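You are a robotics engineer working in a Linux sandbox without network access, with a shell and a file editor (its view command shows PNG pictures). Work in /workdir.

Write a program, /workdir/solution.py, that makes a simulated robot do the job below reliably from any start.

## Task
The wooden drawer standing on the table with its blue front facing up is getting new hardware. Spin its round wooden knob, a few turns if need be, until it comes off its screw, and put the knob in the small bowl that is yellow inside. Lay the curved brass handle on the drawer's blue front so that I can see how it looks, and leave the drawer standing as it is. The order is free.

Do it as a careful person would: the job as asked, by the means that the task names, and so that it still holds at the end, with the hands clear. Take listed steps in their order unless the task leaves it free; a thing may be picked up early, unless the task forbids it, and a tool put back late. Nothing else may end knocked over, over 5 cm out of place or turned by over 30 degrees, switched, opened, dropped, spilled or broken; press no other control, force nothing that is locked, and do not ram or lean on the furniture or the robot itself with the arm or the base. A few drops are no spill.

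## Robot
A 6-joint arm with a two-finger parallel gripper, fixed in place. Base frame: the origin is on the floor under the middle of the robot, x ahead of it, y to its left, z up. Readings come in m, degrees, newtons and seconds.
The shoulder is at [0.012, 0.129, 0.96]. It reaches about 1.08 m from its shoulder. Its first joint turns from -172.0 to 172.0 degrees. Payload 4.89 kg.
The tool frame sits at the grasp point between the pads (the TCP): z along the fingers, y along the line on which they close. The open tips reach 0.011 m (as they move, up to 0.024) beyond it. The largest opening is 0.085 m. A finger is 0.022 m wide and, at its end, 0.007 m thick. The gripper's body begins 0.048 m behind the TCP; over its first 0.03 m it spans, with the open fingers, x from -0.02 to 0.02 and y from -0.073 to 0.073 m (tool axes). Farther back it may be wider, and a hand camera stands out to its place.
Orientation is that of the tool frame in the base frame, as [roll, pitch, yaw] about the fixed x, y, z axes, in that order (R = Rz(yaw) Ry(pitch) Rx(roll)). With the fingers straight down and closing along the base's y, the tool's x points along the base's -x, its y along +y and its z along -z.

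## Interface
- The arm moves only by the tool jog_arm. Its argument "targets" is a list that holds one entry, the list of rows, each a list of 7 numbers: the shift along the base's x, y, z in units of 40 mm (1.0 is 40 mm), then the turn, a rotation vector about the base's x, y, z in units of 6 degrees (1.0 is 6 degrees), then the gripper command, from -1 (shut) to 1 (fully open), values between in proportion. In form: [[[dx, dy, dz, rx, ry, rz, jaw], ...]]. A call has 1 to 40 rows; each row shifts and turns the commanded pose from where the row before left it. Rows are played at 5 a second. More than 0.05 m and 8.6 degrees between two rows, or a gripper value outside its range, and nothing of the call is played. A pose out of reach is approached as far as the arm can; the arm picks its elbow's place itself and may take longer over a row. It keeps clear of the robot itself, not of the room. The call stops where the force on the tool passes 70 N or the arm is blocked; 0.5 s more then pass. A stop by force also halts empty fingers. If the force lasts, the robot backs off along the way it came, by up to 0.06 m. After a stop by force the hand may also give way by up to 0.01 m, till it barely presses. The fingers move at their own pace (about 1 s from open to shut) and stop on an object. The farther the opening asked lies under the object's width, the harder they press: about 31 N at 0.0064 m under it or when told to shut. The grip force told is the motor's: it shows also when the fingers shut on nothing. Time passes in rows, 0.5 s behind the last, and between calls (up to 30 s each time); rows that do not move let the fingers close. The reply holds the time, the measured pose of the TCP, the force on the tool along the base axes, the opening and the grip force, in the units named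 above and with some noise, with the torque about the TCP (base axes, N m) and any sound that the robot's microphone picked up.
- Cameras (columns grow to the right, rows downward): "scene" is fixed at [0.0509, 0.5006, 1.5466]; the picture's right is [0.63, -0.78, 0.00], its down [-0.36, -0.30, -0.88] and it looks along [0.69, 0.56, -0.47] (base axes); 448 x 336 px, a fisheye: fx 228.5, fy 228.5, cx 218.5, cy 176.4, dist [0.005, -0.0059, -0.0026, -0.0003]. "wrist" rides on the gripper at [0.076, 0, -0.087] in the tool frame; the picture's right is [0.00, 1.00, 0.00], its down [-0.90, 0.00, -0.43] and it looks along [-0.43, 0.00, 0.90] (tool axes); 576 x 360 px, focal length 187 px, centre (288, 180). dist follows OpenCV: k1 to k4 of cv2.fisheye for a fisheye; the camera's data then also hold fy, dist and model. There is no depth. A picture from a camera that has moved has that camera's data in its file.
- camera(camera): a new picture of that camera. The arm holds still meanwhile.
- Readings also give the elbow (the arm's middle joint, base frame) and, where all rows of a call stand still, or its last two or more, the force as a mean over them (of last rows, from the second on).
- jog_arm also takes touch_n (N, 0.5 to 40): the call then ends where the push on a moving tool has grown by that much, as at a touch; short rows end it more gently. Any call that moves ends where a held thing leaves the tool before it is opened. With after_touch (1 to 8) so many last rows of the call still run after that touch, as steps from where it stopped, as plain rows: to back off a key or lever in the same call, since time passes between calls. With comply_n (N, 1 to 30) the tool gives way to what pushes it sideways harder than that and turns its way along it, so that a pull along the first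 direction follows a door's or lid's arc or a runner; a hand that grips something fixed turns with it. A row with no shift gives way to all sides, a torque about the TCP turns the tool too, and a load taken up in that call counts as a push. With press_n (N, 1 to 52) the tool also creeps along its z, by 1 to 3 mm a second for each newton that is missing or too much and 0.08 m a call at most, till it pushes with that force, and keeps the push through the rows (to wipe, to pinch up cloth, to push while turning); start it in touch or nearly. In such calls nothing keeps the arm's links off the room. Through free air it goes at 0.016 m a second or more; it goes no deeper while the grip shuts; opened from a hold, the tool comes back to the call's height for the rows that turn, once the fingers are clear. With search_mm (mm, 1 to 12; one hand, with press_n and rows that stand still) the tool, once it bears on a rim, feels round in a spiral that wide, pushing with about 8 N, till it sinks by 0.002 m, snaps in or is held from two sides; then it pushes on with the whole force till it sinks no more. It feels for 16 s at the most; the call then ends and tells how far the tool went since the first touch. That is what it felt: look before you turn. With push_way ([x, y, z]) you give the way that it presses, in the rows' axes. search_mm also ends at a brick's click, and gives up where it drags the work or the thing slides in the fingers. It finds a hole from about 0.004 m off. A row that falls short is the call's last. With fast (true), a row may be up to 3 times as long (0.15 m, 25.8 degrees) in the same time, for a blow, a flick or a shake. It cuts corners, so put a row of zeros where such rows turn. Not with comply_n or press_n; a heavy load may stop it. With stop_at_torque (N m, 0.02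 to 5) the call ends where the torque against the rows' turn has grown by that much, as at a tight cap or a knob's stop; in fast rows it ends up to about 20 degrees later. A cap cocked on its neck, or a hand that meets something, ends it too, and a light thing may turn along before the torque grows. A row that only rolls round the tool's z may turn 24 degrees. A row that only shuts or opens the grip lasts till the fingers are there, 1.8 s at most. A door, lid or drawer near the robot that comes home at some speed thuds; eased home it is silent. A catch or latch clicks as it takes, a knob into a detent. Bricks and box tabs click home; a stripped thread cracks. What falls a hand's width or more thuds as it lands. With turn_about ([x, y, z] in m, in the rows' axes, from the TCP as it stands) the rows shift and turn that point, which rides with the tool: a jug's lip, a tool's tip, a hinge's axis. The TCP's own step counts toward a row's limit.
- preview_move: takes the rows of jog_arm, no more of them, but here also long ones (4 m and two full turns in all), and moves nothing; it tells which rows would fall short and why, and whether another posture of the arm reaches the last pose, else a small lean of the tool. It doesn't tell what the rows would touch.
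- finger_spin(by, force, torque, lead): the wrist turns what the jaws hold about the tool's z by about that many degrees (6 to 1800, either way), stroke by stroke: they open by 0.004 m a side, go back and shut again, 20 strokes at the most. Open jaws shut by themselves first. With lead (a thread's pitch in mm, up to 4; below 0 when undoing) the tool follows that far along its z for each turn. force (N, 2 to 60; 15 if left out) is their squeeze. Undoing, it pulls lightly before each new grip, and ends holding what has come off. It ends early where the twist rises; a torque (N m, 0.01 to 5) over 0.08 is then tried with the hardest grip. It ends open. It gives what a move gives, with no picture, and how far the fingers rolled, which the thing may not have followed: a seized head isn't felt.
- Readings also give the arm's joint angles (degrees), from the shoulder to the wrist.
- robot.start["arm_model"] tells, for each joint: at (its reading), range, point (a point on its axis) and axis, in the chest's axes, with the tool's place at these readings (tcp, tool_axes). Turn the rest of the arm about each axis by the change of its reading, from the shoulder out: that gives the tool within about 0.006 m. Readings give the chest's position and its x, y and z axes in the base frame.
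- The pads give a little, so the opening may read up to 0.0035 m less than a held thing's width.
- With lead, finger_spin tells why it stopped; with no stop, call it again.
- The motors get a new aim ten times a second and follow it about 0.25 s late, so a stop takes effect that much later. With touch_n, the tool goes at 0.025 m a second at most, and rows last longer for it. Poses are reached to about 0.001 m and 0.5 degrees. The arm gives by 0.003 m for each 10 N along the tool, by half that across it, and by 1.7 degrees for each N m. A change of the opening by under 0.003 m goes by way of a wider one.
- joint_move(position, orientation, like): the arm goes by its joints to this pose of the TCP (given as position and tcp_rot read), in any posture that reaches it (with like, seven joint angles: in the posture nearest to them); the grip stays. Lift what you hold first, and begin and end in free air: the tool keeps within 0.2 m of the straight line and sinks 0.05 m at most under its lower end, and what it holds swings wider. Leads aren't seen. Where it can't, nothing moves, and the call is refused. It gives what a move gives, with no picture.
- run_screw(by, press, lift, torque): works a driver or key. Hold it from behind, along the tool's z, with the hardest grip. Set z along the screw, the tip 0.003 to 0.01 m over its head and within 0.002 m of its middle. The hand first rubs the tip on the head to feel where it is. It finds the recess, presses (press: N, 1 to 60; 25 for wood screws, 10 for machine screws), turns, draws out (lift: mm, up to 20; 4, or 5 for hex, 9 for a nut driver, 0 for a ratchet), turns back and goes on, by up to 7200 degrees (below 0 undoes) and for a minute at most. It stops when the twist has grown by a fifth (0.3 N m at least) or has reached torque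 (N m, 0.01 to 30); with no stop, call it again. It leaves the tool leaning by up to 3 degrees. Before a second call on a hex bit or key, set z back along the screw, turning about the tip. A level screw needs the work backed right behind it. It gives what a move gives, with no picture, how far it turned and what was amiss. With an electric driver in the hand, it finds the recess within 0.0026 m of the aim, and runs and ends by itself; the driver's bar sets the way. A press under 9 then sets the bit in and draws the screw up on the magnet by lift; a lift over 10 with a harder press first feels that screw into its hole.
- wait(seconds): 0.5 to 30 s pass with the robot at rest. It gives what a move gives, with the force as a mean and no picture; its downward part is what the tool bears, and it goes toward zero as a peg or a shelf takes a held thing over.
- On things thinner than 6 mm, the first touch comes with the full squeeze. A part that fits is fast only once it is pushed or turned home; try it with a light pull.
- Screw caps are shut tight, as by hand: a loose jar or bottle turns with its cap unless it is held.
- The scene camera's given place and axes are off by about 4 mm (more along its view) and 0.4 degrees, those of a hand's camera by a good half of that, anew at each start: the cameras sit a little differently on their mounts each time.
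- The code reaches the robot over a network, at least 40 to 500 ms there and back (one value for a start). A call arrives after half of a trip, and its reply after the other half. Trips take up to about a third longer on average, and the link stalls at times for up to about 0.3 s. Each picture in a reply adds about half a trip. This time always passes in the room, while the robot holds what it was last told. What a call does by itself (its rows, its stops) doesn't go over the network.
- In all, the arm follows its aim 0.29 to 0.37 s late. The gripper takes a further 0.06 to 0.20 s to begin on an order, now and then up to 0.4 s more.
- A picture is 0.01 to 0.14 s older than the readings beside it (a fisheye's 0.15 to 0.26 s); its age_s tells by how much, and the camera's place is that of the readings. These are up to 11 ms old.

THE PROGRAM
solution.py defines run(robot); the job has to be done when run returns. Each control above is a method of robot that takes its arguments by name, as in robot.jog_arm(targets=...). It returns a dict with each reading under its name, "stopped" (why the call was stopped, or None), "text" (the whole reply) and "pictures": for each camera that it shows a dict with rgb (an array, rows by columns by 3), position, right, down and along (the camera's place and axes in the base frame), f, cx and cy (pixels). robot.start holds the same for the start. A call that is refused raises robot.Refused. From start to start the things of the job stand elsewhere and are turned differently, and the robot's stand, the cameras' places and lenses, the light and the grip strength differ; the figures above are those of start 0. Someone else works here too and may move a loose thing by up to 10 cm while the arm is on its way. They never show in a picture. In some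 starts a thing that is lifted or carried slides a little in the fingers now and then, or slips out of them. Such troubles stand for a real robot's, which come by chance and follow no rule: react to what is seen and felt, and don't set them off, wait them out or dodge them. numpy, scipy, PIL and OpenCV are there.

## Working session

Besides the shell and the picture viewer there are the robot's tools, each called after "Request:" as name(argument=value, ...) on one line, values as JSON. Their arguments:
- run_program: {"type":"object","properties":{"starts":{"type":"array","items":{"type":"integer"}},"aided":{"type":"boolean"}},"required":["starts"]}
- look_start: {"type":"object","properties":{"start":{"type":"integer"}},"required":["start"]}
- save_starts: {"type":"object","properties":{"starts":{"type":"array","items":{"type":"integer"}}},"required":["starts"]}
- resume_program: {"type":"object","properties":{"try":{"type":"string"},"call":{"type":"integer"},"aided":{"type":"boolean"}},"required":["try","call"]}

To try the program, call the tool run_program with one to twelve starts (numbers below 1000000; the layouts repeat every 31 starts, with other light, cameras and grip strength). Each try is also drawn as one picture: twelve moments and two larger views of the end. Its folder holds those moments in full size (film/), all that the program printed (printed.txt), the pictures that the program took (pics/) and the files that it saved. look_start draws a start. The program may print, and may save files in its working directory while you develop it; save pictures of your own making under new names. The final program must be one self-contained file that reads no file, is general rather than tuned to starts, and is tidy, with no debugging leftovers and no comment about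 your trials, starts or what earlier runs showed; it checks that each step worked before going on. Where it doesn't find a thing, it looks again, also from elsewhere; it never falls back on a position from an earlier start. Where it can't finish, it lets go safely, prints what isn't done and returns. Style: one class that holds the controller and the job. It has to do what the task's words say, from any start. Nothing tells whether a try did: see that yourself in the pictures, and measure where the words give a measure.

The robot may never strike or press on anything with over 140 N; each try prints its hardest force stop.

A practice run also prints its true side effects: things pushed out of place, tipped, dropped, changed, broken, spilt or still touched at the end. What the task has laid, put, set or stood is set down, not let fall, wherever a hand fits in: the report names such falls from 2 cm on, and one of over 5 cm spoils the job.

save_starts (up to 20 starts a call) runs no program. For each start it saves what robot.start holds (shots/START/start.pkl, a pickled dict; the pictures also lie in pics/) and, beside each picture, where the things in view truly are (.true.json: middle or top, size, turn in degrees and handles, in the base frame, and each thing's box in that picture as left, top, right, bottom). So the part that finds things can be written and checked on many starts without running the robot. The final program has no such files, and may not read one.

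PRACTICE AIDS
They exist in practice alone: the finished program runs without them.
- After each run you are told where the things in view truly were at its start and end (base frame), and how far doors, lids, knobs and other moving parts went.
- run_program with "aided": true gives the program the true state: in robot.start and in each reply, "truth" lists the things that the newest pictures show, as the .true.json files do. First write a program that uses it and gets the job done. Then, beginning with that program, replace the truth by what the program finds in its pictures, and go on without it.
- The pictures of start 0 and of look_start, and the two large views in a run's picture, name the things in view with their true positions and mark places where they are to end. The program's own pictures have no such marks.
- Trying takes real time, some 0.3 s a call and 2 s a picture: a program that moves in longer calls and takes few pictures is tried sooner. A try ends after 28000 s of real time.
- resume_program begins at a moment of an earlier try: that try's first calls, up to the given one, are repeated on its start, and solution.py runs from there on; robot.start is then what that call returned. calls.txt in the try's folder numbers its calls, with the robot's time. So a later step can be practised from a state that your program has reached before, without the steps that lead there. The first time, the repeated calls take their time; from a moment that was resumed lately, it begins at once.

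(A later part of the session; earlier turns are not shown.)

View /workdir/v/a.png

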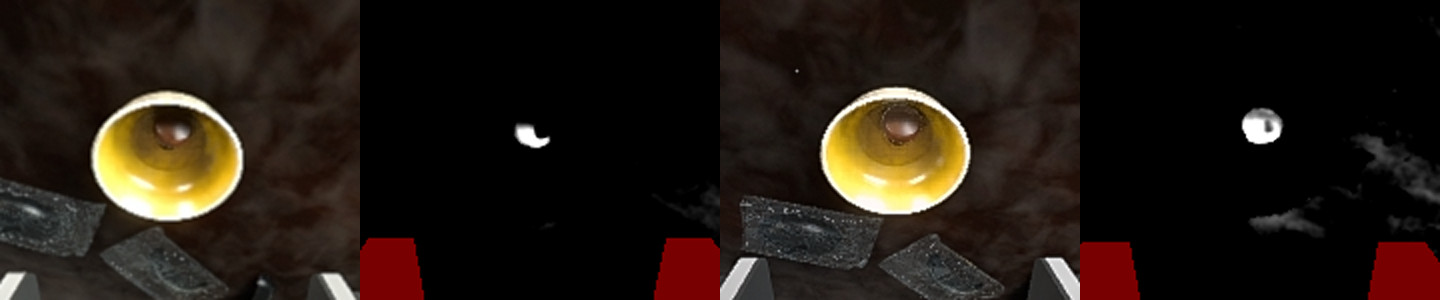

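```bash
cd /workdir && sed -n 1,420p main.py
```

```text
"""Unscrew the drawer's knob, put it in the yellow bowl, lay the brass handle on the front.

Things are found by matching their outlines in the wrist camera's pictures.  A pose is
[x, y, z, lean_x, lean_y, yaw]: the TCP, the way the fingers lean off the vertical and the
turn about the vertical (0: the camera stands out toward -x).  Units are m and degrees.
"""

from collections import namedtuple
from itertools import combinations_with_replacement, product

import cv2
import numpy as np
from scipy.spatial.transform import Rotation

# Heights and sizes of the work.
TABLE_Z = 0.76
FRONT_Z = TABLE_Z + 0.20
FRONT_HALF = (0.16, 0.065)
SCREW_HEIGHT = 0.009
KNOB_RADIUS = 0.017
KNOB_HEIGHT = 0.030
KNOB_HEAD_Z = FRONT_Z + 0.022
KNOB_PITCH_MM = 0.7
BOWL_RADIUS = 0.055
BOWL_FLOOR_Z = TABLE_Z + 0.007
BOWL_RIM_Z = TABLE_Z + 0.045
BAR_RADIUS = 0.0048
HALF_ARCH = np.array([[0.0, 0.0168], [0.012, 0.0163], [0.024, 0.0142], [0.036, 0.0100],
                      [0.0445, 0.0045], [0.049, -0.004], [0.0503, -0.0165]])
ARCH = np.vstack([HALF_ARCH[:0:-1] * [-1, 1], HALF_ARCH])
BAR_TO_SCREW = 0.034
SEEN_HEIGHT = {"knob": KNOB_HEIGHT / 2, "handle": BAR_RADIUS, "bowl": BOWL_RIM_Z - TABLE_Z}
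HELD_WIDTHS = {"knob": (0.020, 0.040), "handle": (0.005, 0.015)}
PINCH_OPENING = {"knob": 0.054, "handle": 0.026}

# The hand and the arm.
FULL_OPENING = 0.085
FINGER_REACH = 0.024
DOWN = Rotation.from_euler("xyz", [180, 0, 180], degrees=True)
HAND_BALLS = np.array(
    [[0, 0, z, 0.043] for z in (-0.085, -0.12, -0.16, -0.20)]
    + [[0, y, z, 0.022] for y in (-0.052, 0.052) for z in (-0.055, -0.08)]
    + [[0.072, y, -0.102, 0.030] for y in (-0.012, 0.012)])
WRIST_RADIUS = 0.055
ROLL_LIMIT = 165.0
STRETCH_MARGIN = 0.007
WORK_RADIUS = 0.85
TRAVEL_Z = FRONT_Z + 0.085
HOVER = 0.07
ROOM = 0.02
ROUNDS = 14

# Outlines: half extent, width of the surround, coarsest cell, period of turn,
# the contrast that counts as noise, and the least score of a find.
Outline = namedtuple("Outline", "extent band cell period noise good")
OUTLINES = {
    "front": Outline(0.175, 0.030, 0.008, 180, 0.10, 0.65),
    "mounted knob": Outline(KNOB_RADIUS, 0.008, 0.002, 0, 0.10, 0.60),
    "knob": Outline(KNOB_RADIUS, 0.018, 0.003, 0, 0.25, 0.48),
    "bowl": Outline(BOWL_RADIUS, 0.030, 0.005, 0, 0.10, 0.55),
    "handle": Outline(0.060, 0.010, 0.003, 360, 0.10, 0.52),
}
Fit = namedtuple("Fit", "point yaw score")


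def wrap(angle):
    return (angle + 180.0) % 360.0 - 180.0


def ramp(value, low, high):
    return np.clip((value - low) / (high - low), 0.0, 1.0)


def heading(angle):
    return np.array([np.cos(np.radians(angle)), np.sin(np.radians(angle)), 0.0])


def bearing(vector):
    return float(np.degrees(np.arctan2(vector[1], vector[0])))


def at_height(point, z):
    return np.array([point[0], point[1], z])


def apart(first, second):
    return float(np.hypot(first[0] - second[0], first[1] - second[1]))


def raised(pose, height):
    return pose + np.array([0, 0, height, 0, 0, 0])


def rotation_of(poses):
    poses = np.asarray(poses)
    lean = np.stack([poses[..., 4], -poses[..., 3], 0 * poses[..., 3]], axis=-1)
    spin = poses[..., 5:6] * np.array([0.0, 0.0, 1.0])
    return (Rotation.from_rotvec(lean, degrees=True)
            * Rotation.from_rotvec(spin, degrees=True) * DOWN)


def interpolate(waypoints, step, turn=7.0):
    """Poses along straight lines through the waypoints, at most a step and a turn apart."""
    path = [np.asarray(waypoints[0])[None]]
    for start, end in zip(waypoints, waypoints[1:]):
        change = end - start
        count = max(np.linalg.norm(change[:3]) / step, np.linalg.norm(change[3:]) / turn, 1)
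        path.append(np.linspace(start, end, int(np.ceil(count)) + 1)[1:])
    return np.vstack(path)


def project(picture, points):
    """Pixels at which the wrist camera shows points of the base frame."""
    rays = np.asarray(points) - picture["position"]
    scale = picture["f"] / np.maximum(rays @ picture["along"], 1e-3)
    return np.stack([picture["cx"] + scale * (rays @ picture["right"]),
                     picture["cy"] + scale * (rays @ picture["down"])], axis=-1)


def likeness(rgb, kind, knob_colour):
    """For each pixel, how well its colour suits a thing, from 0 to 1."""
    red, green, blue = cv2.split(cv2.GaussianBlur(rgb.astype(np.float32), (0, 0), 0.7))
    total = red + green + blue + 25
    if kind == "front":
        return ramp((green - red) / total, -0.01, 0.05)
    if kind == "mounted knob":
        return ramp((red - green) / total, -0.04, 0.10)
    if kind == "bowl":
        return ramp((green - blue) / total, 0.11, 0.19)
    if kind == "handle":
        return ramp((green - blue - 0.7 * abs(red - green)) / (total + 60), 0.0, 0.09)
    # A loose knob is brighter than the table and duller than orange plastic.
    brown = red - green - np.maximum(green - blue - 0.8 * (red - green), 0)
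    depth = brown / max(knob_colour[0] - knob_colour[1], 10.0)
    light = red / max(knob_colour[0], 30.0) * ramp(brown / total, 0.03, 0.09)
    return (ramp(depth + 0.7 * light, 0.6, 1.15) * ramp(depth, 1.6, 1.3)).astype(np.float32)


def outline_distance(kind, u, v):
    """Distance of points from a thing's outline in its own axes, negative inside."""
    if kind == "front":
        return np.maximum(abs(u) - FRONT_HALF[0], abs(v) - FRONT_HALF[1])
    if kind == "handle":
        distance = np.full(u.shape, np.inf)
        for start, (du, dv) in zip(ARCH, np.diff(ARCH, axis=0)):
            su, sv = u - start[0], v - start[1]
            along = np.clip((su * du + sv * dv) / (du * du + dv * dv), 0, 1)
            distance = np.minimum(distance, np.hypot(su - along * du, sv - along * dv))
        return distance - BAR_RADIUS
    return np.hypot(u, v) - OUTLINES[kind].extent


def correlate(values, weights, inside, support, noise):
    """Correlation of a weighted map with a template at each shift; low where little shows."""
    def summed(image, kernel):
        return cv2.matchTemplate(image, kernel.astype(np.float32), cv2.TM_CCORR)

    weighted = weights * values
    count = np.maximum(summed(weights, support), 1.0)
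    count_inside = summed(weights, inside)
    share = count_inside / count
    mean = summed(weighted, support) / count
    covariance = summed(weighted, inside) / count - share * mean
    variance = np.maximum(summed(weighted * values, support) / count - mean ** 2, 0.0)
    score = covariance / np.sqrt((variance + noise ** 2) * np.maximum(share * (1 - share), 1e-3))
    return score * ramp(np.minimum(count_inside / inside.sum(), count / support.sum()), 0.3, 0.55)


def match(picture, colour, visible, kind, centre, span):
    """Best fit of a thing's outline in the level plane through centre, coarse to fine."""
    extent, band, cell, period, noise, _ = OUTLINES[kind]
    step = 10.0
    yaws = np.arange(0.0, max(period, 1), step)
    best = Fit(np.asarray(centre, float), 0.0, 0.0)
    for _ in range(3):
        size, shifts = int(np.ceil((extent + band) / cell)), int(np.ceil(span / cell))
        x, y = np.meshgrid(*[np.arange(-size - shifts, size + shifts + 1) * cell] * 2)
        pixels = project(picture, best.point + np.dstack([x, y, 0 * x])).astype(np.float32)
        values, weights = (cv2.remap(image, pixels, None, cv2.INTER_LINEAR)
                           for image in (colour, visible))
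        x, y = x[shifts:-shifts, shifts:-shifts], y[shifts:-shifts, shifts:-shifts]
        fits = []
        for yaw in yaws:
            cos, sin, _ = heading(yaw)
            distance = outline_distance(kind, x * cos + y * sin, y * cos - x * sin)
            support = (distance < band) & (distance > -1.5 * band)
            inside = ramp(distance, cell / 2, -cell / 2) * support
            scores = correlate(values, weights, inside, support, noise)
            row, column = np.unravel_index(scores.argmax(), scores.shape)
            shift = np.array([column - shifts, row - shifts, 0]) * cell
            fits.append(Fit(best.point + shift, float(yaw), float(scores[row, column])))
        best = max(fits, key=lambda fit: fit.score)
        span, cell, band, step = 1.5 * cell, cell / 2.5, 0.75 * band, step / 3.5
        yaws = best.yaw + step * np.arange(-3, 4) if period else [0.0]
    return best


class DrawerJob:
    """The arm's controller, its eyes and the job."""

    def __init__(self, robot):
        self.robot = robot
        self.state = robot.start
        self.opening = FULL_OPENING
        self.load = None
        self.taken_at = None
        self.picture = None
        self.camera_error = np.zeros(3)
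        self.drawer = None
        self.known = {"knob": None, "bowl": None, "handle": None}
        self.knob_colour = None
        self.knob_is_on = True
        self.read_arm_model(robot.start)

    # ------------------------------------------------------------------ the arm's geometry

    def read_arm_model(self, start):
        model = start["arm_model"]
        points, side = np.array(model["point"]), np.array(model["axis"][1])
        flat = points - np.outer(points @ side, side)
        self.shoulder = np.array(start["chest position"]) + points[0]
        self.side_offset = (points[6] - points[0]) @ side
        self.upper_arm = np.linalg.norm(flat[3] - flat[1])
        self.forearm = np.linalg.norm(flat[4] - flat[3])
        self.wrist_link = (points[5] - points[6]) @ np.array(model["axis"][5])
        self.hand_length = (model["tcp"] - points[5]) @ np.array(model["tool_axes"][2])

    @property
    def pose(self):
        """The measured pose, its yaw counted the way the last joint is wound."""
        rotation = Rotation.from_euler("xyz", self.state["tcp_rot"], degrees=True)
        x, y, z = rotation.apply([0, 0, 1])
        lean = np.degrees(np.arctan2(np.hypot(x, y), -z)) * heading(bearing([x, y]))[:2]
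        pose = np.r_[self.state["position"], lean, 0.0]
        yaw = (rotation * DOWN.inv()).as_quat()
        yaw = 2 * np.degrees(np.arctan2(yaw[2], yaw[3]))
        wound = self.state["joint angles"][0] - self.state["joint angles"][-1]
        pose[5] = wound + wrap(yaw - wound)
        return pose

    def azimuth(self, point):
        return bearing(point[:3] - self.shoulder)

    def posture(self, poses):
        """For each pose: the reach to spare, and points along the wrist and the forearm."""
        axes = rotation_of(poses).as_matrix()
        wrist = poses[:, :3] - self.hand_length * axes[:, :, 2]
        x, y, _ = (wrist - self.shoulder).T
        swing = np.arctan2(y, x) - np.arcsin(np.minimum(self.side_offset / np.hypot(x, y), 1))
        side = np.stack([-np.sin(swing), np.cos(swing), 0 * swing], axis=1)
        link = np.cross(axes[:, :, 2], side)
        link /= np.linalg.norm(link, axis=1, keepdims=True)
        bend = wrist - self.wrist_link * link
        end = bend - self.side_offset * side
        stretch = np.linalg.norm(end - self.shoulder, axis=1, keepdims=True)
        way = (end - self.shoulder) / stretch
        along = (stretch ** 2 + self.upper_arm ** 2 - self.forearm ** 2) / (2 * stretch)
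        across = np.sqrt(np.maximum(self.upper_arm ** 2 - along ** 2, 0))
        elbow = self.shoulder + along * way + across * np.cross(way, side)
        roll = np.degrees(np.arctan2(-np.sum(link * axes[:, :, 1], axis=1),
                                     -np.sum(link * axes[:, :, 0], axis=1)))
        spare = self.upper_arm + self.forearm - stretch[:, 0]
        limbs = [np.linspace(*ends, 4, axis=1) for ends in
                 ((wrist, bend), (bend, end), (end, (end + elbow) / 2))]
        return np.where(abs(roll) < ROLL_LIMIT, spare, -1.0), np.concatenate(limbs, axis=1)

    def obstacles(self):
        """Upright blocks on the table: middle, yaw, half sizes, rounding and top."""
        blocks = [(self.shoulder, 0.0, (9.0, 9.0), 0.0, TABLE_Z)]
        if self.drawer is not None:
            radius, height = (KNOB_RADIUS, KNOB_HEIGHT) if self.knob_is_on else (0, SCREW_HEIGHT)
            blocks.append((self.drawer.point, self.drawer.yaw, FRONT_HALF, 0.0, FRONT_Z))
            blocks.append((self.drawer.point, 0.0, (0, 0), radius, FRONT_Z + height))
        if self.known["bowl"] is not None:
            blocks.append((self.known["bowl"].point, 0.0, (0, 0), BOWL_RADIUS + 0.005, BOWL_RIM_Z))
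        return blocks

    def clearance(self, poses, opening, floor=0.0):
        """Each pose's least gap to the obstacles; fingers may near those no higher than floor."""
        tips = [[0, side * (opening / 2 + out), z, radius] for side in (-1, 1)
                for out, z, radius in ((0.002, 0.013, 0.012), (0.012, -0.022, 0.018))]
        if self.load == "handle":
            tips += [[x, y, 0.022, 0.022] for x in (-0.05, 0, 0.05) for y in (-0.025, 0.025)]
        elif self.load == "knob":
            tips += [[0, 0, 0.016, KNOB_RADIUS]]
        balls = np.vstack([tips, HAND_BALLS])
        hand = poses[:, None, :3] + balls[:, :3] @ rotation_of(poses).inv().as_matrix()
        limbs = self.posture(poses)[1]
        centres = np.concatenate([hand, limbs], axis=1)
        radii = np.r_[balls[:, 3], np.full(limbs.shape[1], WRIST_RADIUS)]
        least = np.full(len(poses), np.inf)
        for middle, yaw, half, rounding, top in self.obstacles():
            u, v = (abs((centres - middle) @ heading(yaw + turn)) - size
                    for turn, size in zip((0, 90), half))
            level = np.hypot(np.maximum(u, 0), np.maximum(v, 0)) - rounding
            gaps = np.hypot(np.maximum(level, 0), np.maximum(centres[..., 2] - top, 0)) - radii
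            first = len(tips) if top <= floor + SCREW_HEIGHT + 1e-3 else 0
            least = np.minimum(least, gaps[:, first:].min(axis=1))
        return least

    def aim(self, point, depth, yaws, leans):
        """Poses whose z axis meets the point at this depth, for all the yaws and leans."""
        azimuth = self.azimuth(point)
        poses = np.array([[*point, *lean[:2], azimuth + wrap(yaw - azimuth + 9) - 9]
                          for yaw, lean in product(yaws, leans)])
        poses[:, :3] -= depth * rotation_of(poses).apply([0, 0, 1])
        return poses

    def choose(self, poses, costs, opening, floor=0.0, hover=0.0):
        """The cheapest pose that is in reach and has room, from a hover straight above on."""
        room = np.full(len(poses), np.inf)
        for height in np.linspace(0, hover, 3 if hover else 1):
            level = raised(poses, height)
            gaps = self.clearance(level, opening, floor)
            room = np.minimum(room, np.where(self.posture(level)[0] > STRETCH_MARGIN, gaps, -1.0))
        costs = costs + 1500 * np.maximum(ROOM + 0.005 - room, 0)
        costs = costs + 0.01 * abs(poses[:, 5] - self.pose[5])
        usable = np.flatnonzero(room > 0.004)
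        return poses[usable[costs[usable].argmin()]] if len(usable) else None

    def upright_pose(self, point, depth, opening, lean=0.0, floor=0.0, hover=0.0):
        """A pose aimed at the point, its camera toward the robot, leaning as little as it can."""
        azimuth = self.azimuth(point)
        leans = [out * heading(azimuth) + side * heading(azimuth + 90)
                 for out in np.arange(lean, 46, 3) for side in range(-24, 25, 8)]
        poses = self.aim(point, depth, azimuth + np.arange(-120, 121, 30), leans)
        costs = (np.linalg.norm(poses[:, 3:5] - lean * heading(azimuth)[:2], axis=1)
                 + 0.1 * abs(poses[:, 5] - azimuth))
        return self.choose(poses, costs, opening, floor, hover)

    def lifted(self, pose, z):
        """The pose at a height, leaning outward as far as the reach demands."""
        poses = np.tile(pose, (25, 1))
        poses[:, 2] = z
        poses[:, 3:5] += np.outer(np.arange(25) * 2.0, heading(self.azimuth(pose))[:2])
        return poses[np.argmax(self.posture(poses)[0] > STRETCH_MARGIN)]

    def routes(self, goal):
        """Ways to the goal, the shortest first; with a load, those that keep it lowest."""
        start = self.pose
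        routes = [[start, goal]]
        shares = combinations_with_replacement(np.linspace(0, 1, 8), 2)
        for ends, high in product(shares, (max(start[2], goal[2]), TRAVEL_Z)):
            up, down = (start + share * (goal - start) for share in ends)
            up[2], up[5], down[2], down[5] = start[2], start[5], goal[2], goal[5]
            over = [raised(up, high - up[2]), raised(down, high - down[2])]
            routes += [[start, *over, goal], [start, up, *over, down, goal]]

        def cost(route):
            points = interpolate(route, 0.03)[:, :3]
            heights = (points[1:, 2] + points[:-1, 2]) / 2 - TABLE_Z
            lengths = np.linalg.norm(np.diff(points, axis=0), axis=1)
            return round(lengths @ heights ** (2 if self.load else 0), 6)

        return sorted(routes, key=cost)

    def plan(self, goal):
        """Waypoints of the first route that is in reach and leaves room, else of the roomiest."""
        ends = np.array([self.pose, goal])
        end_gaps = self.clearance(ends, self.opening)
        best, best_slack = None, -np.inf
        for route in self.routes(goal):
            route = [self.lifted(pose, pose[2]) for pose in route[1:-1]] + [goal]
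            path = interpolate([ends[0], *route], 0.01)
            gaps = self.clearance(path, self.opening)
            from_ends = np.linalg.norm(path[:, None, :3] - ends[:, :3], axis=2)
            wanted = np.minimum(ROOM, (end_gaps + 0.2 * from_ends).min(axis=1)) - 0.002
            slack = min((gaps - wanted).min(), self.posture(path)[0].min() - 0.002)
            if slack >= 0:
                return route
            if slack > best_slack and gaps.min() > min(0.003, end_gaps.min() - 0.002):
                best, best_slack = route, slack
        return best

    # ------------------------------------------------------------------ moving and gripping

    def jog(self, steps, **options):
        """Play rows at the present opening; False if the robot cut them short."""
        jaw = 2 * self.opening / FULL_OPENING - 1
        rows = [[*map(float, step), jaw] for step in steps]
        for first in range(0, len(rows), 40):
            self.state = self.robot.jog_arm(targets=[rows[first:first + 40]], **options)
            if self.state["stopped"] or "out of reach" in self.state["text"]:
                return False
        return True

    def move(self, *waypoints, step=0.03, **options):
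        path = interpolate([self.pose, *waypoints], step)
        rotations = rotation_of(path)
        turns = (rotations[1:] * rotations[:-1].inv()).as_rotvec(degrees=True)
        return self.jog(np.c_[np.diff(path[:, :3], axis=0) / 0.04, turns / 6], **options)

    def travel(self, goal):
        """Go to a pose through free air; False if the way is barred or the load is lost."""
        route = None if goal is None else self.plan(goal)
        if route is None:
            return False
        self.move(*route, step=0.012 if self.load else 0.035)
        return not self.load_is_lost() and np.linalg.norm(self.pose[:3] - goal[:3]) < 0.01

    def settle(self, goal, tolerance):
        """Take up the play of the joints until the TCP stands on the goal."""
        for _ in range(4):
            if np.linalg.norm(self.pose[:3] - goal[:3]) < tolerance:
                break
            self.move(goal)

    def lower(self, goal):
        """Feel the way down to the goal; how far over it the touch came (infinite if none)."""
        if self.move(raised(goal, 0.016), step=0.005, touch_n=5):
            self.settle(raised(goal, 0.016), 0.0015)
        for force in (2, 4, 6):
            if self.load_is_lost() or self.move(raised(goal, -0.012), step=0.001, touch_n=force):
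                return np.inf
            if self.pose[2] - goal[2] < 0.006:
                break
        return self.pose[2] - goal[2]

    def rise_to(self, z):
        self.move(self.lifted(self.pose, z), step=0.008)
```

```bash
cd /workdir && sed -n 420,830p main.py
```

```text
        self.move(self.lifted(self.pose, z), step=0.008)
        self.load_is_lost()

    def set_opening(self, opening):
        if opening != self.opening:
            self.opening = opening
            self.jog(np.zeros((1, 6)))

    def take(self, thing):
        """Shut the fingers; True if they hold something as wide as the thing."""
        self.set_opening(0.0)
        self.jog(np.zeros((2, 6)))
        self.load, self.taken_at = thing, self.pose
        return not self.load_is_lost()

    def forget_load(self):
        """The load has left the hand: it is to be looked for from here."""
        self.known[self.load] = Fit(self.pose[:3], 0.0, 0.0)
        self.load = None

    def load_is_lost(self):
        if self.load is None:
            return False
        if self.state["stopped"]:
            self.jog(np.zeros((2, 6)))
        narrowest, widest = HELD_WIDTHS[self.load]
        if narrowest < self.state["grip_width"] < widest and self.state["grip_force"] > 4:
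            return False
        print(f"The {self.load} is not in the fingers; looking for it.")
        self.forget_load()
        return True

    def let_go(self):
        self.forget_load()
        self.set_opening(self.state["grip_width"] + 0.012)

    def set_down(self, goal, leeway):
        """From over the goal, lower the load until it bears within a leeway, let go and rise."""
        borne = self.lower(goal) < leeway and not self.load_is_lost()
        if borne:
            self.let_go()
        self.rise_to(goal[2] + HOVER)
        return borne

    def give_back(self):
        """Set a load that can't be delivered down where it was taken up."""
        if self.load and self.travel(self.lifted(self.taken_at, self.taken_at[2] + HOVER)):
            self.set_down(self.taken_at, HOVER)

    def hover_over(self, thing, plan_grip):
        """Hover until a close look shows a loose thing where it was expected."""
        for _ in range(5):
            before = self.known[thing]
            grip = plan_grip(before)
            self.set_opening(PINCH_OPENING[thing])
            if grip is None or not self.travel(self.lifted(grip, grip[2] + HOVER)):
                return False
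            if self.clearance(self.pose[None], 0.07)[0] > 0.005:
                self.set_opening(0.07)
            self.look()
            fit = self.see(thing, before.point, before.point[2], 0.14)
            if fit is None:
                return False
            self.known[thing] = fit
            if apart(fit.point, before.point) < 0.012 and abs(wrap(fit.yaw - before.yaw)) < 8:
                return True
        return False

    def pinch(self, thing, plan_grip):
        """Take a loose thing between the fingertips, which feel for what it lies on."""
        grip = plan_grip(self.known[thing]) if self.hover_over(thing, plan_grip) else None
        if grip is None:
            return False
        self.set_opening(PINCH_OPENING[thing])
        if not self.travel(raised(grip, 0.04)):
            return False
        if self.lower(grip) < 0.009:
            self.move(raised(self.pose, 0.0005))
            if self.take(thing):
                return True
        self.set_opening(PINCH_OPENING[thing])
        self.rise_to(grip[2] + HOVER)
        return False

    # ------------------------------------------------------------------ seeing

    def look(self):
        picture = dict(self.robot.camera(camera="wrist")["pictures"]["wrist"])
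        picture["position"] = picture["position"] - rotation_of(self.pose).apply(self.camera_error)
        self.picture = picture

    def visible(self, z):
        """Pixels in which neither the hand nor the drawer hides the plane at height z."""
        half = self.state["grip_width"] / 2
        tip = FINGER_REACH - 0.013 * (2 * half / FULL_OPENING) ** 3
        parts = [list(product((-0.02, 0.02), (-0.04, 0.04), [-0.052]))]
        for side in (-1, 1):
            parts.append(list(product((-0.011, 0.011), side * np.array([half, half + 0.008]),
                                      (tip, tip - 0.04))))
            linkage = (half, tip - 0.04), (half + 0.022, tip - 0.04), (0.008, -0.06), (0.075, -0.06)
            parts.append([(x, side * y, z) for x in (-0.016, 0.016) for y, z in linkage])
        if self.load == "knob":
            parts.append(list(product((-0.014, 0.014), (-0.014, 0.014), (0.0, 0.03))))
        pose = self.pose
        solids = [pose[:3] + rotation_of(pose).apply(part) for part in parts]
        if self.drawer is not None and z < FRONT_Z - 0.01:
            solids.append(self.drawer_points())
        hidden = np.zeros(self.picture["rgb"].shape[:2], np.uint8)
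        for solid in solids:
            solid = solid[(solid - self.picture["position"]) @ self.picture["along"] > 0.01]
            if len(solid) > 2:
                pixels = project(self.picture, solid).astype(np.int32)
                cv2.fillConvexPoly(hidden, cv2.convexHull(pixels), 1)
        return 1 - cv2.dilate(hidden, np.ones((11, 11), np.uint8)).astype(np.float32)

    def drawer_points(self):
        grid = np.array(list(product(*[np.linspace(-1, 1, 9)] * 3)))
        half_height = (FRONT_Z - TABLE_Z) / 2
        turn = Rotation.from_euler("z", self.drawer.yaw, degrees=True)
        return (at_height(self.drawer.point, TABLE_Z + half_height)
                + turn.apply(grid * [*FRONT_HALF, half_height]))

    def off_front(self, points):
        """How far points lie outside the front's outline, seen from above."""
        offsets, yaw = points - self.drawer.point, self.drawer.yaw
        return outline_distance("front", offsets @ heading(yaw), offsets @ heading(yaw + 90))

    def see(self, kind, near, z, span):
        """The thing in the newest picture, within a span of a place, or None."""
        colour = likeness(self.picture["rgb"], kind, self.knob_colour)
        fit = match(self.picture, colour, self.visible(z), kind, at_height(near, z), span)
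        return fit if fit.score >= OUTLINES[kind].good else None

    def look_at(self, point, distance, lean):
        """Take a picture of a place from above; False if the arm didn't get there."""
        if not self.travel(self.upright_pose(point, distance, FULL_OPENING, lean)):
            return False
        if self.load is None:
            self.set_opening(FULL_OPENING)
        self.look()
        return True

    def find_drawer(self):
        """Pan until the blue front shows; note the bowl and the handle if they show too."""
        first = self.azimuth(self.pose)
        for turn in (0, 35, -35, 70, -70, 105, -105):
            place = at_height(self.shoulder + WORK_RADIUS * heading(first + turn), FRONT_Z)
            if abs(first + turn) > 120 or not self.look_at(place, 0.30, lean=20):
                continue
            self.drawer = self.see("front", place, FRONT_Z, 0.55)
            if self.drawer is not None and self.check_drawer():
                for thing in ("bowl", "handle"):
                    z = TABLE_Z + SEEN_HEIGHT[thing]
                    self.known[thing] = self.see(thing, self.drawer.point, z, 0.6)
                return True
        return False

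    def check_drawer(self):
        """Look at the whole front from above and take its place anew."""
        for distance, lean in ((0.19, 12), (0.28, 20)):
            if self.look_at(self.drawer.point, distance, lean):
                fit = self.see("front", self.drawer.point, FRONT_Z, 0.16)
                if fit is not None:
                    self.drawer = fit
                    return True
        return False

    def search_places(self, last):
        """Where to look: where a thing was last known, then on and around the drawer."""
        middle, yaw, outward = self.drawer.point, self.drawer.yaw, self.azimuth(self.drawer.point)
        near = [middle + along * heading(yaw) + across * heading(yaw + 90)
                for along, across in ((0, 0), (0.26, 0), (-0.26, 0), (0, 0.17), (0, -0.17))]
        far = [middle + side * heading(outward + 90) + out * heading(outward)
               for side, out in ((-0.35, 0), (0.35, 0), (-0.3, 0.2), (0.3, 0.2), (-0.6, 0), (0.6, 0))]
        if last is None:
            return far + near
        return [last.point] + sorted(near + far, key=lambda place: apart(place, last.point))

    def spot(self, thing, place, distance, span):
        """Look for a loose thing around a place, on the front or the table, whichever is there."""
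        on_front = self.off_front(place) < 0
        level = FRONT_Z if on_front else TABLE_Z
        if not self.look_at(at_height(place, level), distance, lean=8):
            return None
        fit = self.see(thing, place, level + SEEN_HEIGHT[thing], span)
        return fit if fit is not None and (self.off_front(fit.point) < 0) == on_front else None

    def find(self, thing):
        """Search for a loose thing; what shows off to the side gets a second, closer look."""
        load = self.load
        for place in self.search_places(self.known[thing]):
            fit = self.spot(thing, place, 0.24, 0.3)
            if fit is not None and apart(fit.point, place) > 0.04:
                fit = self.spot(thing, fit.point, 0.18, 0.12)
            if fit is not None:
                self.known[thing] = fit
                return True
            if self.load != load:
                break
        return False

    # ------------------------------------------------------------------ the knob

    def locate_mounted_knob(self):
        """The knob's axis, seen from two opposite sides, which also tells the camera's error."""
        self.set_opening(FULL_OPENING)
        azimuth = self.azimuth(self.drawer.point)
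        patch = np.array(list(product(*[np.linspace(-0.01, 0.01, 9)] * 2, [0.0])))
        terms, seen, colours = [], [], []
        for yaw in (azimuth + 80, azimuth - 100):
            pose = np.r_[self.drawer.point[:2], 0, 0, 0, yaw]
            if not self.travel(self.lifted(pose, KNOB_HEAD_Z + 0.058)):
                return None
            self.look()
            fit = self.see("mounted knob", self.drawer.point, KNOB_HEAD_Z, 0.02)
            if fit is None:
                return None
            terms.append(np.c_[np.eye(2), rotation_of(self.pose).as_matrix()[:2, :2]])
            seen.append(fit.point[:2])
            columns, rows = project(self.picture, fit.point + patch).astype(int).T
            colours.append(np.median(self.picture["rgb"][rows, columns], axis=0))
        x, y, *error = np.linalg.solve(np.vstack(terms), np.concatenate(seen))
        if np.hypot(*error) > 0.009:
            return None
        self.camera_error[:2] += error
        self.knob_colour = np.mean(colours, axis=0)
        return np.array([x, y, KNOB_HEAD_Z])

    def spin(self):
        """Undo the knob between the fingers; True once it has come off and is held."""
        for force in (20, 20, 20, 20, 40, 40, 40):
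            self.state = self.robot.finger_spin(by=-1080, force=force, torque=0.3,
                                                lead=-KNOB_PITCH_MM)
            if self.state["stopped"]:
                return "come off" in self.state["stopped"]
        return False

    def unscrew_knob(self):
        """Spin the knob off its screw and lift it a little; else see anew where it is."""
        knob = self.locate_mounted_knob()
        if knob is not None:
            grip = np.r_[knob[:2], FRONT_Z + FINGER_REACH + 0.004, 0, 0, self.pose[5]]
            self.set_opening(0.06)
            self.move(raised(grip, 0.034))
            if self.move(grip, step=0.005, touch_n=4):
                self.settle(grip, 0.0007)
                self.look()
                fit = self.see("mounted knob", knob, KNOB_HEAD_Z, 0.012)
                if fit is not None and apart(fit.point, knob) < 0.005 and self.spin():
                    self.knob_is_on = False
                    self.take("knob")
                    self.taken_at = grip + np.r_[0.09 * heading(self.drawer.yaw), 0, 0, 0]
                    self.rise_to(grip[2] + 0.038)
                    return
            self.set_opening(0.06)
            self.rise_to(grip[2] + 0.06)
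        if self.check_drawer() and self.knob_colour is not None:
            self.known["knob"] = self.drawer
            self.knob_is_on = self.find("knob") and self.knob_is_at_screw()

    def knob_is_at_screw(self):
        return apart(self.known["knob"].point, self.drawer.point) < 0.02

    def knob_is_in_bowl(self):
        """Does the picture in which the knob was found show the bowl around it?"""
        knob = self.known["knob"].point
        bowl = self.see("bowl", knob, BOWL_RIM_Z, 0.2)
        self.known["bowl"] = bowl or self.known["bowl"]
        return bowl is not None and knob[2] < BOWL_RIM_Z and apart(bowl.point, knob) < 0.042

    def knob_grip(self, fit):
        """A pose that pinches a loose knob, as upright as its surroundings allow."""
        leans = [np.zeros(3)] + [lean * heading(way)
                                 for lean in range(5, 46, 5) for way in range(0, 360, 20)]
        poses = self.aim(fit.point, FINGER_REACH - SEEN_HEIGHT["knob"], range(0, 360, 20), leans)
        costs = np.linalg.norm(poses[:, 3:5], axis=1)
        return self.choose(poses, costs, PINCH_OPENING["knob"], fit.point[2] - SEEN_HEIGHT["knob"],
                           0.04)

    def put_knob_in_bowl(self):
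        """Carry the knob over the bowl and, if the bowl is still there, set it on its floor."""
        floor = at_height(self.known["bowl"].point, BOWL_FLOOR_Z)
        goal = self.upright_pose(floor, KNOB_HEIGHT - 0.002, 0.045, floor=BOWL_RIM_Z, hover=HOVER)
        bowl = None
        if goal is not None and self.travel(self.lifted(goal, goal[2] + HOVER + 0.01)):
            self.look()
            bowl = self.see("bowl", floor, BOWL_RIM_Z, 0.15)
        if bowl is not None:
            self.known["bowl"] = bowl
            if apart(bowl.point, floor) < 0.015:
                goal[:2] += bowl.point[:2] - floor[:2]
                self.set_down(goal, 0.022)
        elif self.load:
            self.find("bowl")

    def do_knob(self):
        """Unscrew the knob and put it in the bowl; True once it is seen to lie there."""
        if self.known["bowl"] is None and not self.find("bowl"):
            return False
        for _ in range(ROUNDS):
            if self.load:
                self.put_knob_in_bowl()
            elif self.knob_is_on:
                self.unscrew_knob()
            elif not self.find("knob"):
                return False
            elif self.knob_is_in_bowl():
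                return True
            elif self.pinch("knob", self.knob_grip):
                self.rise_to(self.pose[2] + 0.04)
        return False

    # ------------------------------------------------------------------ the handle

    def arch_points(self, fit):
        return fit.point + ARCH @ np.array([heading(fit.yaw), heading(fit.yaw + 90)])

    def bar_grip(self, fit):
        """A pose that pinches the handle's bar, as near its middle and as upright as can be."""
        points = self.arch_points(fit)
        poses, costs = [], []
        for index in range(1, len(points) - 1):
            yaw = bearing(points[index + 1] - points[index - 1])
            along, across = heading(yaw), heading(yaw + 90)
            leans = [pitch * along + roll * across
                     for pitch in range(-36, 37, 4) for roll in range(-12, 13, 4)]
            options = self.aim(points[index], FINGER_REACH - BAR_RADIUS, (yaw, yaw + 180), leans)
            poses.append(options)
            costs.append(abs(options[:, 3:5] @ along[:2]) + 3 * abs(options[:, 3:5] @ across[:2])
                         + 25 * (index - len(points) // 2) ** 2)
        return self.choose(np.vstack(poses), np.concatenate(costs), PINCH_OPENING["handle"],
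                           fit.point[2] - BAR_RADIUS, 0.04)

    def pick_handle(self):
        """Lift the handle by its middle; held nearer an end, draw it to a freer place instead."""
        if not self.pinch("handle", self.bar_grip):
            return
        pose, handle = self.pose, self.known["handle"]
        tips = pose[:3] + rotation_of(pose).apply([0, 0, FINGER_REACH - BAR_RADIUS])
        if abs((tips - handle.point) @ heading(handle.yaw)) > 0.03 and pose[2] < FRONT_Z:
            shifts = np.array([0.07 * heading(way) for way in range(0, 360, 15)])
            places = handle.point + shifts
            spread = abs(np.linalg.norm((places - self.shoulder)[:, :2], axis=1) - WORK_RADIUS)
            costs = 1000 * (spread - 2 * np.minimum(self.off_front(places), 0.13))
            self.forget_load()
            goal = self.choose(pose + np.pad(shifts, ((0, 0), (0, 3))), costs, 0.012, TABLE_Z)
            if goal is not None:
                self.move(raised(goal, 0.001), step=0.005, touch_n=10)
            self.set_opening(PINCH_OPENING["handle"])
        self.rise_to(pose[2] + HOVER)

    def laying_pose(self):
        """The grip, carried over so that the handle lies along the front, bowed round the screw."""
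        handle, grip = self.known["handle"], self.taken_at
        offset = BAR_TO_SCREW - HALF_ARCH[0, 1] + (0.012 if self.knob_is_on else 0.0)
        skews = np.arange(0, 360, 30)
        poses = []
        for yaw in self.drawer.yaw + skews:
            turn = Rotation.from_euler("z", yaw - handle.yaw, degrees=True)
            middle = at_height(self.drawer.point, FRONT_Z + BAR_RADIUS) + offset * heading(yaw + 90)
            poses.append(self.aim(middle + turn.apply(grip[:3] - handle.point), 0.0,
                                  [grip[5] + yaw - handle.yaw], [turn.apply([*grip[3:5], 0])])[0])
        return self.choose(np.array(poses), 100 * abs(np.sin(np.radians(skews))), 0.022,
                           FRONT_Z + KNOB_HEIGHT, 0.03)

    def lay_handle(self):
        """Lay the held handle on the front, after a fresh look at it; True if it was set down."""
        goal = self.laying_pose() if self.check_drawer() and self.load else None
        return (goal is not None and self.travel(self.lifted(goal, goal[2] + 0.06))
                and self.set_down(goal, 0.04))

    def handle_is_on_front(self):
        handle = self.known["handle"]
        return handle.point[2] > FRONT_Z and self.off_front(self.arch_points(handle)).max() < -0.003

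    def do_handle(self):
        """Lay the handle on the front; True once it is seen to lie wholly on it."""
        laid = False
        for _ in range(ROUNDS):
            if self.load:
                laid = self.lay_handle()
            elif not self.find("handle"):
                return False
            elif laid and self.handle_is_on_front():
                return True
            else:
                self.pick_handle()
        return self.load is None and self.find("handle") and self.handle_is_on_front()

    # ------------------------------------------------------------------ the job

    def run(self):
        if not self.find_drawer():
            print("Not done: the drawer was not found, so nothing was moved.")
            return
        for step, result in ((self.do_knob, "the knob is in the bowl"),
                             (self.do_handle, "the handle lies on the drawer's front")):
            try:
                done = self.load is None and step()
            except self.robot.Refused as refusal:
                print(f"The robot refused a call: {refusal}")
                done = False
            print(f"Done: {result}." if done else f"Not done: it was not seen that {result}.")
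            self.give_back()


def run(robot):
    DrawerJob(robot).run()
```

```bash
cd /workdir && cat devtail.py; echo ------; cat hook1.py; echo -----; cat hook2.py; echo -----; cat summ.py; echo -----; cat replay.py; echo ----; cat loose.py; ls runs | tail -30
```

```text
# ---- development wrapper
import pickle as _pk, traceback as _tb, builtins as _bi
_trace=[]
def _p(*a): _trace.append(' '.join(str(x) for x in a))
def print(*a): _p('PRINT',*a); _bi.print(*a)
_N={'dresser drawer':'drawer','old wooden knob':'knob','small bowl':'bowl','curved brass handle':'handle'}
class _Spy:
    def __init__(s,robot):
        s._r=robot; s.start=robot.start; s.Refused=robot.Refused; s.truth={}; s.log=[]; s.last=robot.start; s.n=0; s._upd(robot.start); s.job=None
    def _upd(s,rep):
        for t in rep.get('truth',[]):
            n=_N.get(t['name'])
            if n:
                o=s.truth.get(n)
                if o and np.linalg.norm(np.subtract(o['centre'],t['centre']))>0.004 and (s.job is None or s.job.load!=n): _p('   TRUTH',n,o['centre'],'->',t['centre'],t['yaw'],t['tilt'])
                s.truth[n]=t
    def __getattr__(s,name):
        def call(**k):
            rep=getattr(s._r,name)(**k); s.n+=1; s._upd(rep)
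            if name=='camera':
                s.log.append((s.n,rep['pictures']['wrist'],dict(s.truth),{a:b for a,b in s.last.items() if a not in('pictures','truth')}))
                _p(s.n,'camera #%d'%(len(s.log)-1))
            else:
                s.last=rep
                extra=[l[:60] for l in rep['text'].split('\n') if l.split(':')[0] not in('clock','position','tcp_rot','contact_force','wrist_torque','grip_width','grip_force','joint angles','elbow','chest position','chest axes','mean force',"joints allow a turn about the tool's z of")]
                L=s.truth.get(s.job.load) if s.job else None
                _p(s.n,name,len(k['targets'][0]) if 'targets' in k else '',k.get('touch_n',''),'t=%.0f'%rep['clock'],rep['position'],np.round(s.job.pose[3:] if 0 else rep['tcp_rot']),'q',rep['joint angles'][3],rep['joint angles'][6],'F',rep['contact_force'],'w',rep['grip_width'],rep['grip_force'],extra or '',('LOAD',np.round((np.subtract(L['centre'],rep['position']))*1000),L['tilt']) if L else '')
            return rep
        return call
_match=match
def match(picture,colour,visible,kind,centre,span):
    f=_match(picture,colour,visible,kind,centre,span)
    t=_spy.truth.get({'front':'drawer'}.get(kind,kind.split()[-1]))
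    _p('   fit',kind,np.round(f.point,4),round(f.yaw,1),'score %.2f'%f.score,('err',np.round((f.point[:2]-t['centre'][:2])*1000,1),t['yaw']) if t else '')
    return f
def run(robot):
    global _spy
    _spy=_Spy(robot); job=DrawerJob(_spy); _spy.job=job
    if '_hook' in globals(): _hook(job)
    try: job.run()
    except Exception: print('CRASH',_tb.format_exc())
    _pk.dump(_spy.log,open('log.pkl','wb'))
    open('trace.txt','w').write('\n'.join(_trace)+'\n')
------
def _hook(job):
    def go():
        job.drawer=Fit(np.array([0.586,0.581,FRONT_Z]),-44,1); job.bowl=Fit(np.array([0.218,0.972,BOWL_RIM_Z]),0,1)
        job.knob_is_on=False; job.load='knob'; job.opening=0.0
        job.look()
        floor = at_height(job.bowl.point, BOWL_FLOOR_Z)
        goal = job.upright_pose(floor, KNOB_HEIGHT + 0.002, opening=0.045, floor=BOWL_RIM_Z, hover=HOVER)
        route=job.plan(job.lifted(goal, goal[2] + HOVER + 0.01))
        _p(np.round(route,3))
        path=interpolate([job.pose,*route],0.025)
        for i in range(3,len(path),3):
            ok=job.move(path[i],step=0.025); job.look()
            if not ok: break
        for i in range(3): job.jog(np.zeros((1,6)))
    job.run=go
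-----
def _hook(job):
    def T(): return np.array(_spy.truth['knob']['centre'])
    def go():
        rng=np.random.default_rng(int(job.state['position'][0]*1e4))
        job.find_drawer()
        if job.bowl is None: job.find_bowl()
        if not job.unscrew_knob(): return
        home=job.pose
        for k in range(4):
            floor = at_height(job.bowl.point, BOWL_FLOOR_Z)
            goal = job.upright_pose(floor, KNOB_HEIGHT + 0.002, opening=0.045, floor=BOWL_RIM_Z, hover=HOVER)
            route=job.plan(job.lifted(goal, goal[2] + HOVER + 0.01))
            step=(0.025,0.01)[k%2]
            path=interpolate([job.pose,*route],step)
            s=np.r_[0,np.cumsum(np.linalg.norm(np.diff(path[:,:3],axis=0),axis=1))]
            i=np.searchsorted(s,rng.uniform(0.03,s[-1]-0.02))
            n0=max(i-8,0)
            if n0: job.move(*path[1:n0+1],step=0.05)
            P=path[n0:i+4]; R=rotation_of(P)
            rows=np.c_[np.diff(P[:,:3],axis=0)/0.04,(R[1:]*R[:-1].inv()).as_rotvec(degrees=True)/6,np.where(np.arange(n0+1,n0+len(P))>=i,0.2,-1)]
            job.state=job.robot.jog_arm(targets=[rows.tolist()]); job.load=None; job.opening=0.051
            at=path[min(i+1,len(path)-1)][:3]
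            job.state=job.robot.wait(seconds=3)
            _spy.truth['knob']=dict(centre=[0,0,0],yaw=0,tilt=0)
            job.look_at(at_height(at,TABLE_Z),0.34,8)
            if T()[2]==0: job.check_drawer()
            t=T()
            print('DROP step',step,'s %.2f'%s[i],'z %.2f'%at[2],'->z',t[2],'strayed %.3f'%apart(t,at),'radial %.2f'%apart(t,job.shoulder),'bowl %.2f'%apart(t,job.bowl.point),'tilt',_spy.truth['knob']['tilt'])
            if t[2]<0.7: return
            job.look_at(t,0.16,0)
            base=FRONT_Z if t[2]>0.9 else TABLE_Z
            for tries in range(3):
                t=T(); t0=at_height(t,base+0.016)
                leans=[a*heading(b) for a in (0,10,20,30,40) for b in range(0,360,30 if a else 360)]
                poses=job.aim(t0,0.008,np.arange(0,360,30)+rng.uniform(0,30),leans)
                g=job.choose(poses,np.linalg.norm(poses[:,3:5],axis=1)+rng.uniform(0,3,len(poses)),0.05,BOWL_RIM_Z if apart(t,job.bowl.point)<0.04 else base,0.04)
                if g is None: print('no grip'); return
                job.set_opening(0.07); job.travel(job.lifted(g,g[2]+HOVER)); job.look()
                g[:2]+=T()[:2]-t[:2]
                job.set_opening(0.05); job.move(raised(g,0.04)); gap=job.lower(g,0.002)
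                job.move(raised(job.pose,0.001))
                ok=job.take('knob'); w=job.state['grip_width']; job.rise(HOVER,0.008); job.look()
                print('  grip lean',np.round(g[3:5]),'gap %.3f'%gap,ok,w,job.state['grip_width'],np.round((T()-job.pose[:3])*1000),_spy.truth['knob']['tilt'])
                if not job.load_is_lost() and job.load: break
            else: return
            if not job.travel(home): print('lost on the way home'); return
    job.run=go
-----
import sys,glob,re
for d in sorted(glob.glob(f'runs/{sys.argv[1]}_*')):
    T=open(d+'/trace.txt').read().split('\n')
    fits={}
    for l in T:
        m=re.match(r'   fit ([a-z ]+) \[.*score ([0-9.]+)',l)
        if m: fits.setdefault(m[1],[]).append(m[2][1:])
    odd=[l[:120] for l in T if ('TRUTH' in l and 'knob' not in l) or 'heard' in l or 'short' in l or 'blocked' in l]
    print(d[5:],' | '.join(k+' '+' '.join(v) for k,v in fits.items()),*['\n     '+o for o in odd])
-----
import pickle,numpy as np,cv2,importlib,main as M
def load(run): return pickle.load(open(f'runs/{run}/log.pkl','rb'))
class _R: start=pickle.load(open('shots/0/start.pkl','rb'))
def own(L):
    K=[x for x in L[:9] if abs(x[3]['position'][2]-1.04)<0.004 and x[2]['knob']['tilt']==0][:2]; out=[]
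    for x in K:
        a=np.linspace(-0.01,0.01,9); P=np.array([[*x[2]['drawer']['centre'][:2],0.982]+np.array([u,v,0]) for u in a for v in a]); q=M.project(x[1],P).astype(int)
        out.append(np.median(x[1]['rgb'][q[:,1],q[:,0]],axis=0))
    return np.mean(out,axis=0)
def job(entry,load=None,drawer=False,colour=None):
    n,c,t,l=entry; j=M.DrawerJob(_R); j.state=l; j.picture=c; j.load=load; j.knob_colour=colour
    if drawer: j.drawer=M.Fit(M.at_height(t['drawer']['centre'],M.FRONT_Z),t['drawer']['yaw'],1)
    return j
def panel(j,kind,z,rgb=None):
    im=j.picture['rgb'][...,::-1].copy(); v=j.visible(z)
    f=(M.likeness(j.picture['rgb'],kind,j.knob_colour)*255).astype(np.uint8); f=cv2.cvtColor(f,cv2.COLOR_GRAY2BGR); f[v<0.5]=(0,0,120)
    return [im,f]
----
from replay import *
from lib import *
from mont import mont
import glob
def samples(pat='runs/010_*'):
    for d in sorted(glob.glob(pat)):
        L=pickle.load(open(d+'/log.pkl','rb'))
        for i,e in enumerate(L[5:],5):
            n,c,t,l=e; k=t['knob']
            if k['centre'][2]<0.7 or l['grip_width']<0.05: continue
            if k['tilt']<10 and k['centre'][2]>0.9: continue
            yield d[9:],i,e,np.linalg.norm(np.subtract(l['position'],k['centre']))
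if __name__=='__main__':
    ims=[];far=[]
    for r,i,(n,c,t,l),d in samples():
        k=t['knob']['centre']
        if d<0.12: ims.append(ortho(c,k,k[2],0.05,0.0007))
        if d>0.25: far.append(c['rgb'][...,::-1])
    mont(ims,'v/a.png',10,1); mont(far[::3][:12],'v/b.png',3,0.9); print(len(ims),len(far))
008_start16
008_start17
008_start18
008_start19
008_start20
008_start21
008_start22
008_start23
008_start24
008_start25
008_start26
009_start19
010_start27
010_start28
010_start29
010_start30
010_start31
010_start32
010_start33
010_start34
010_start35
010_start36
010_start37
010_start38
011_start17
011_start19
011_start24
011_start39
011_start40
011_start41
```

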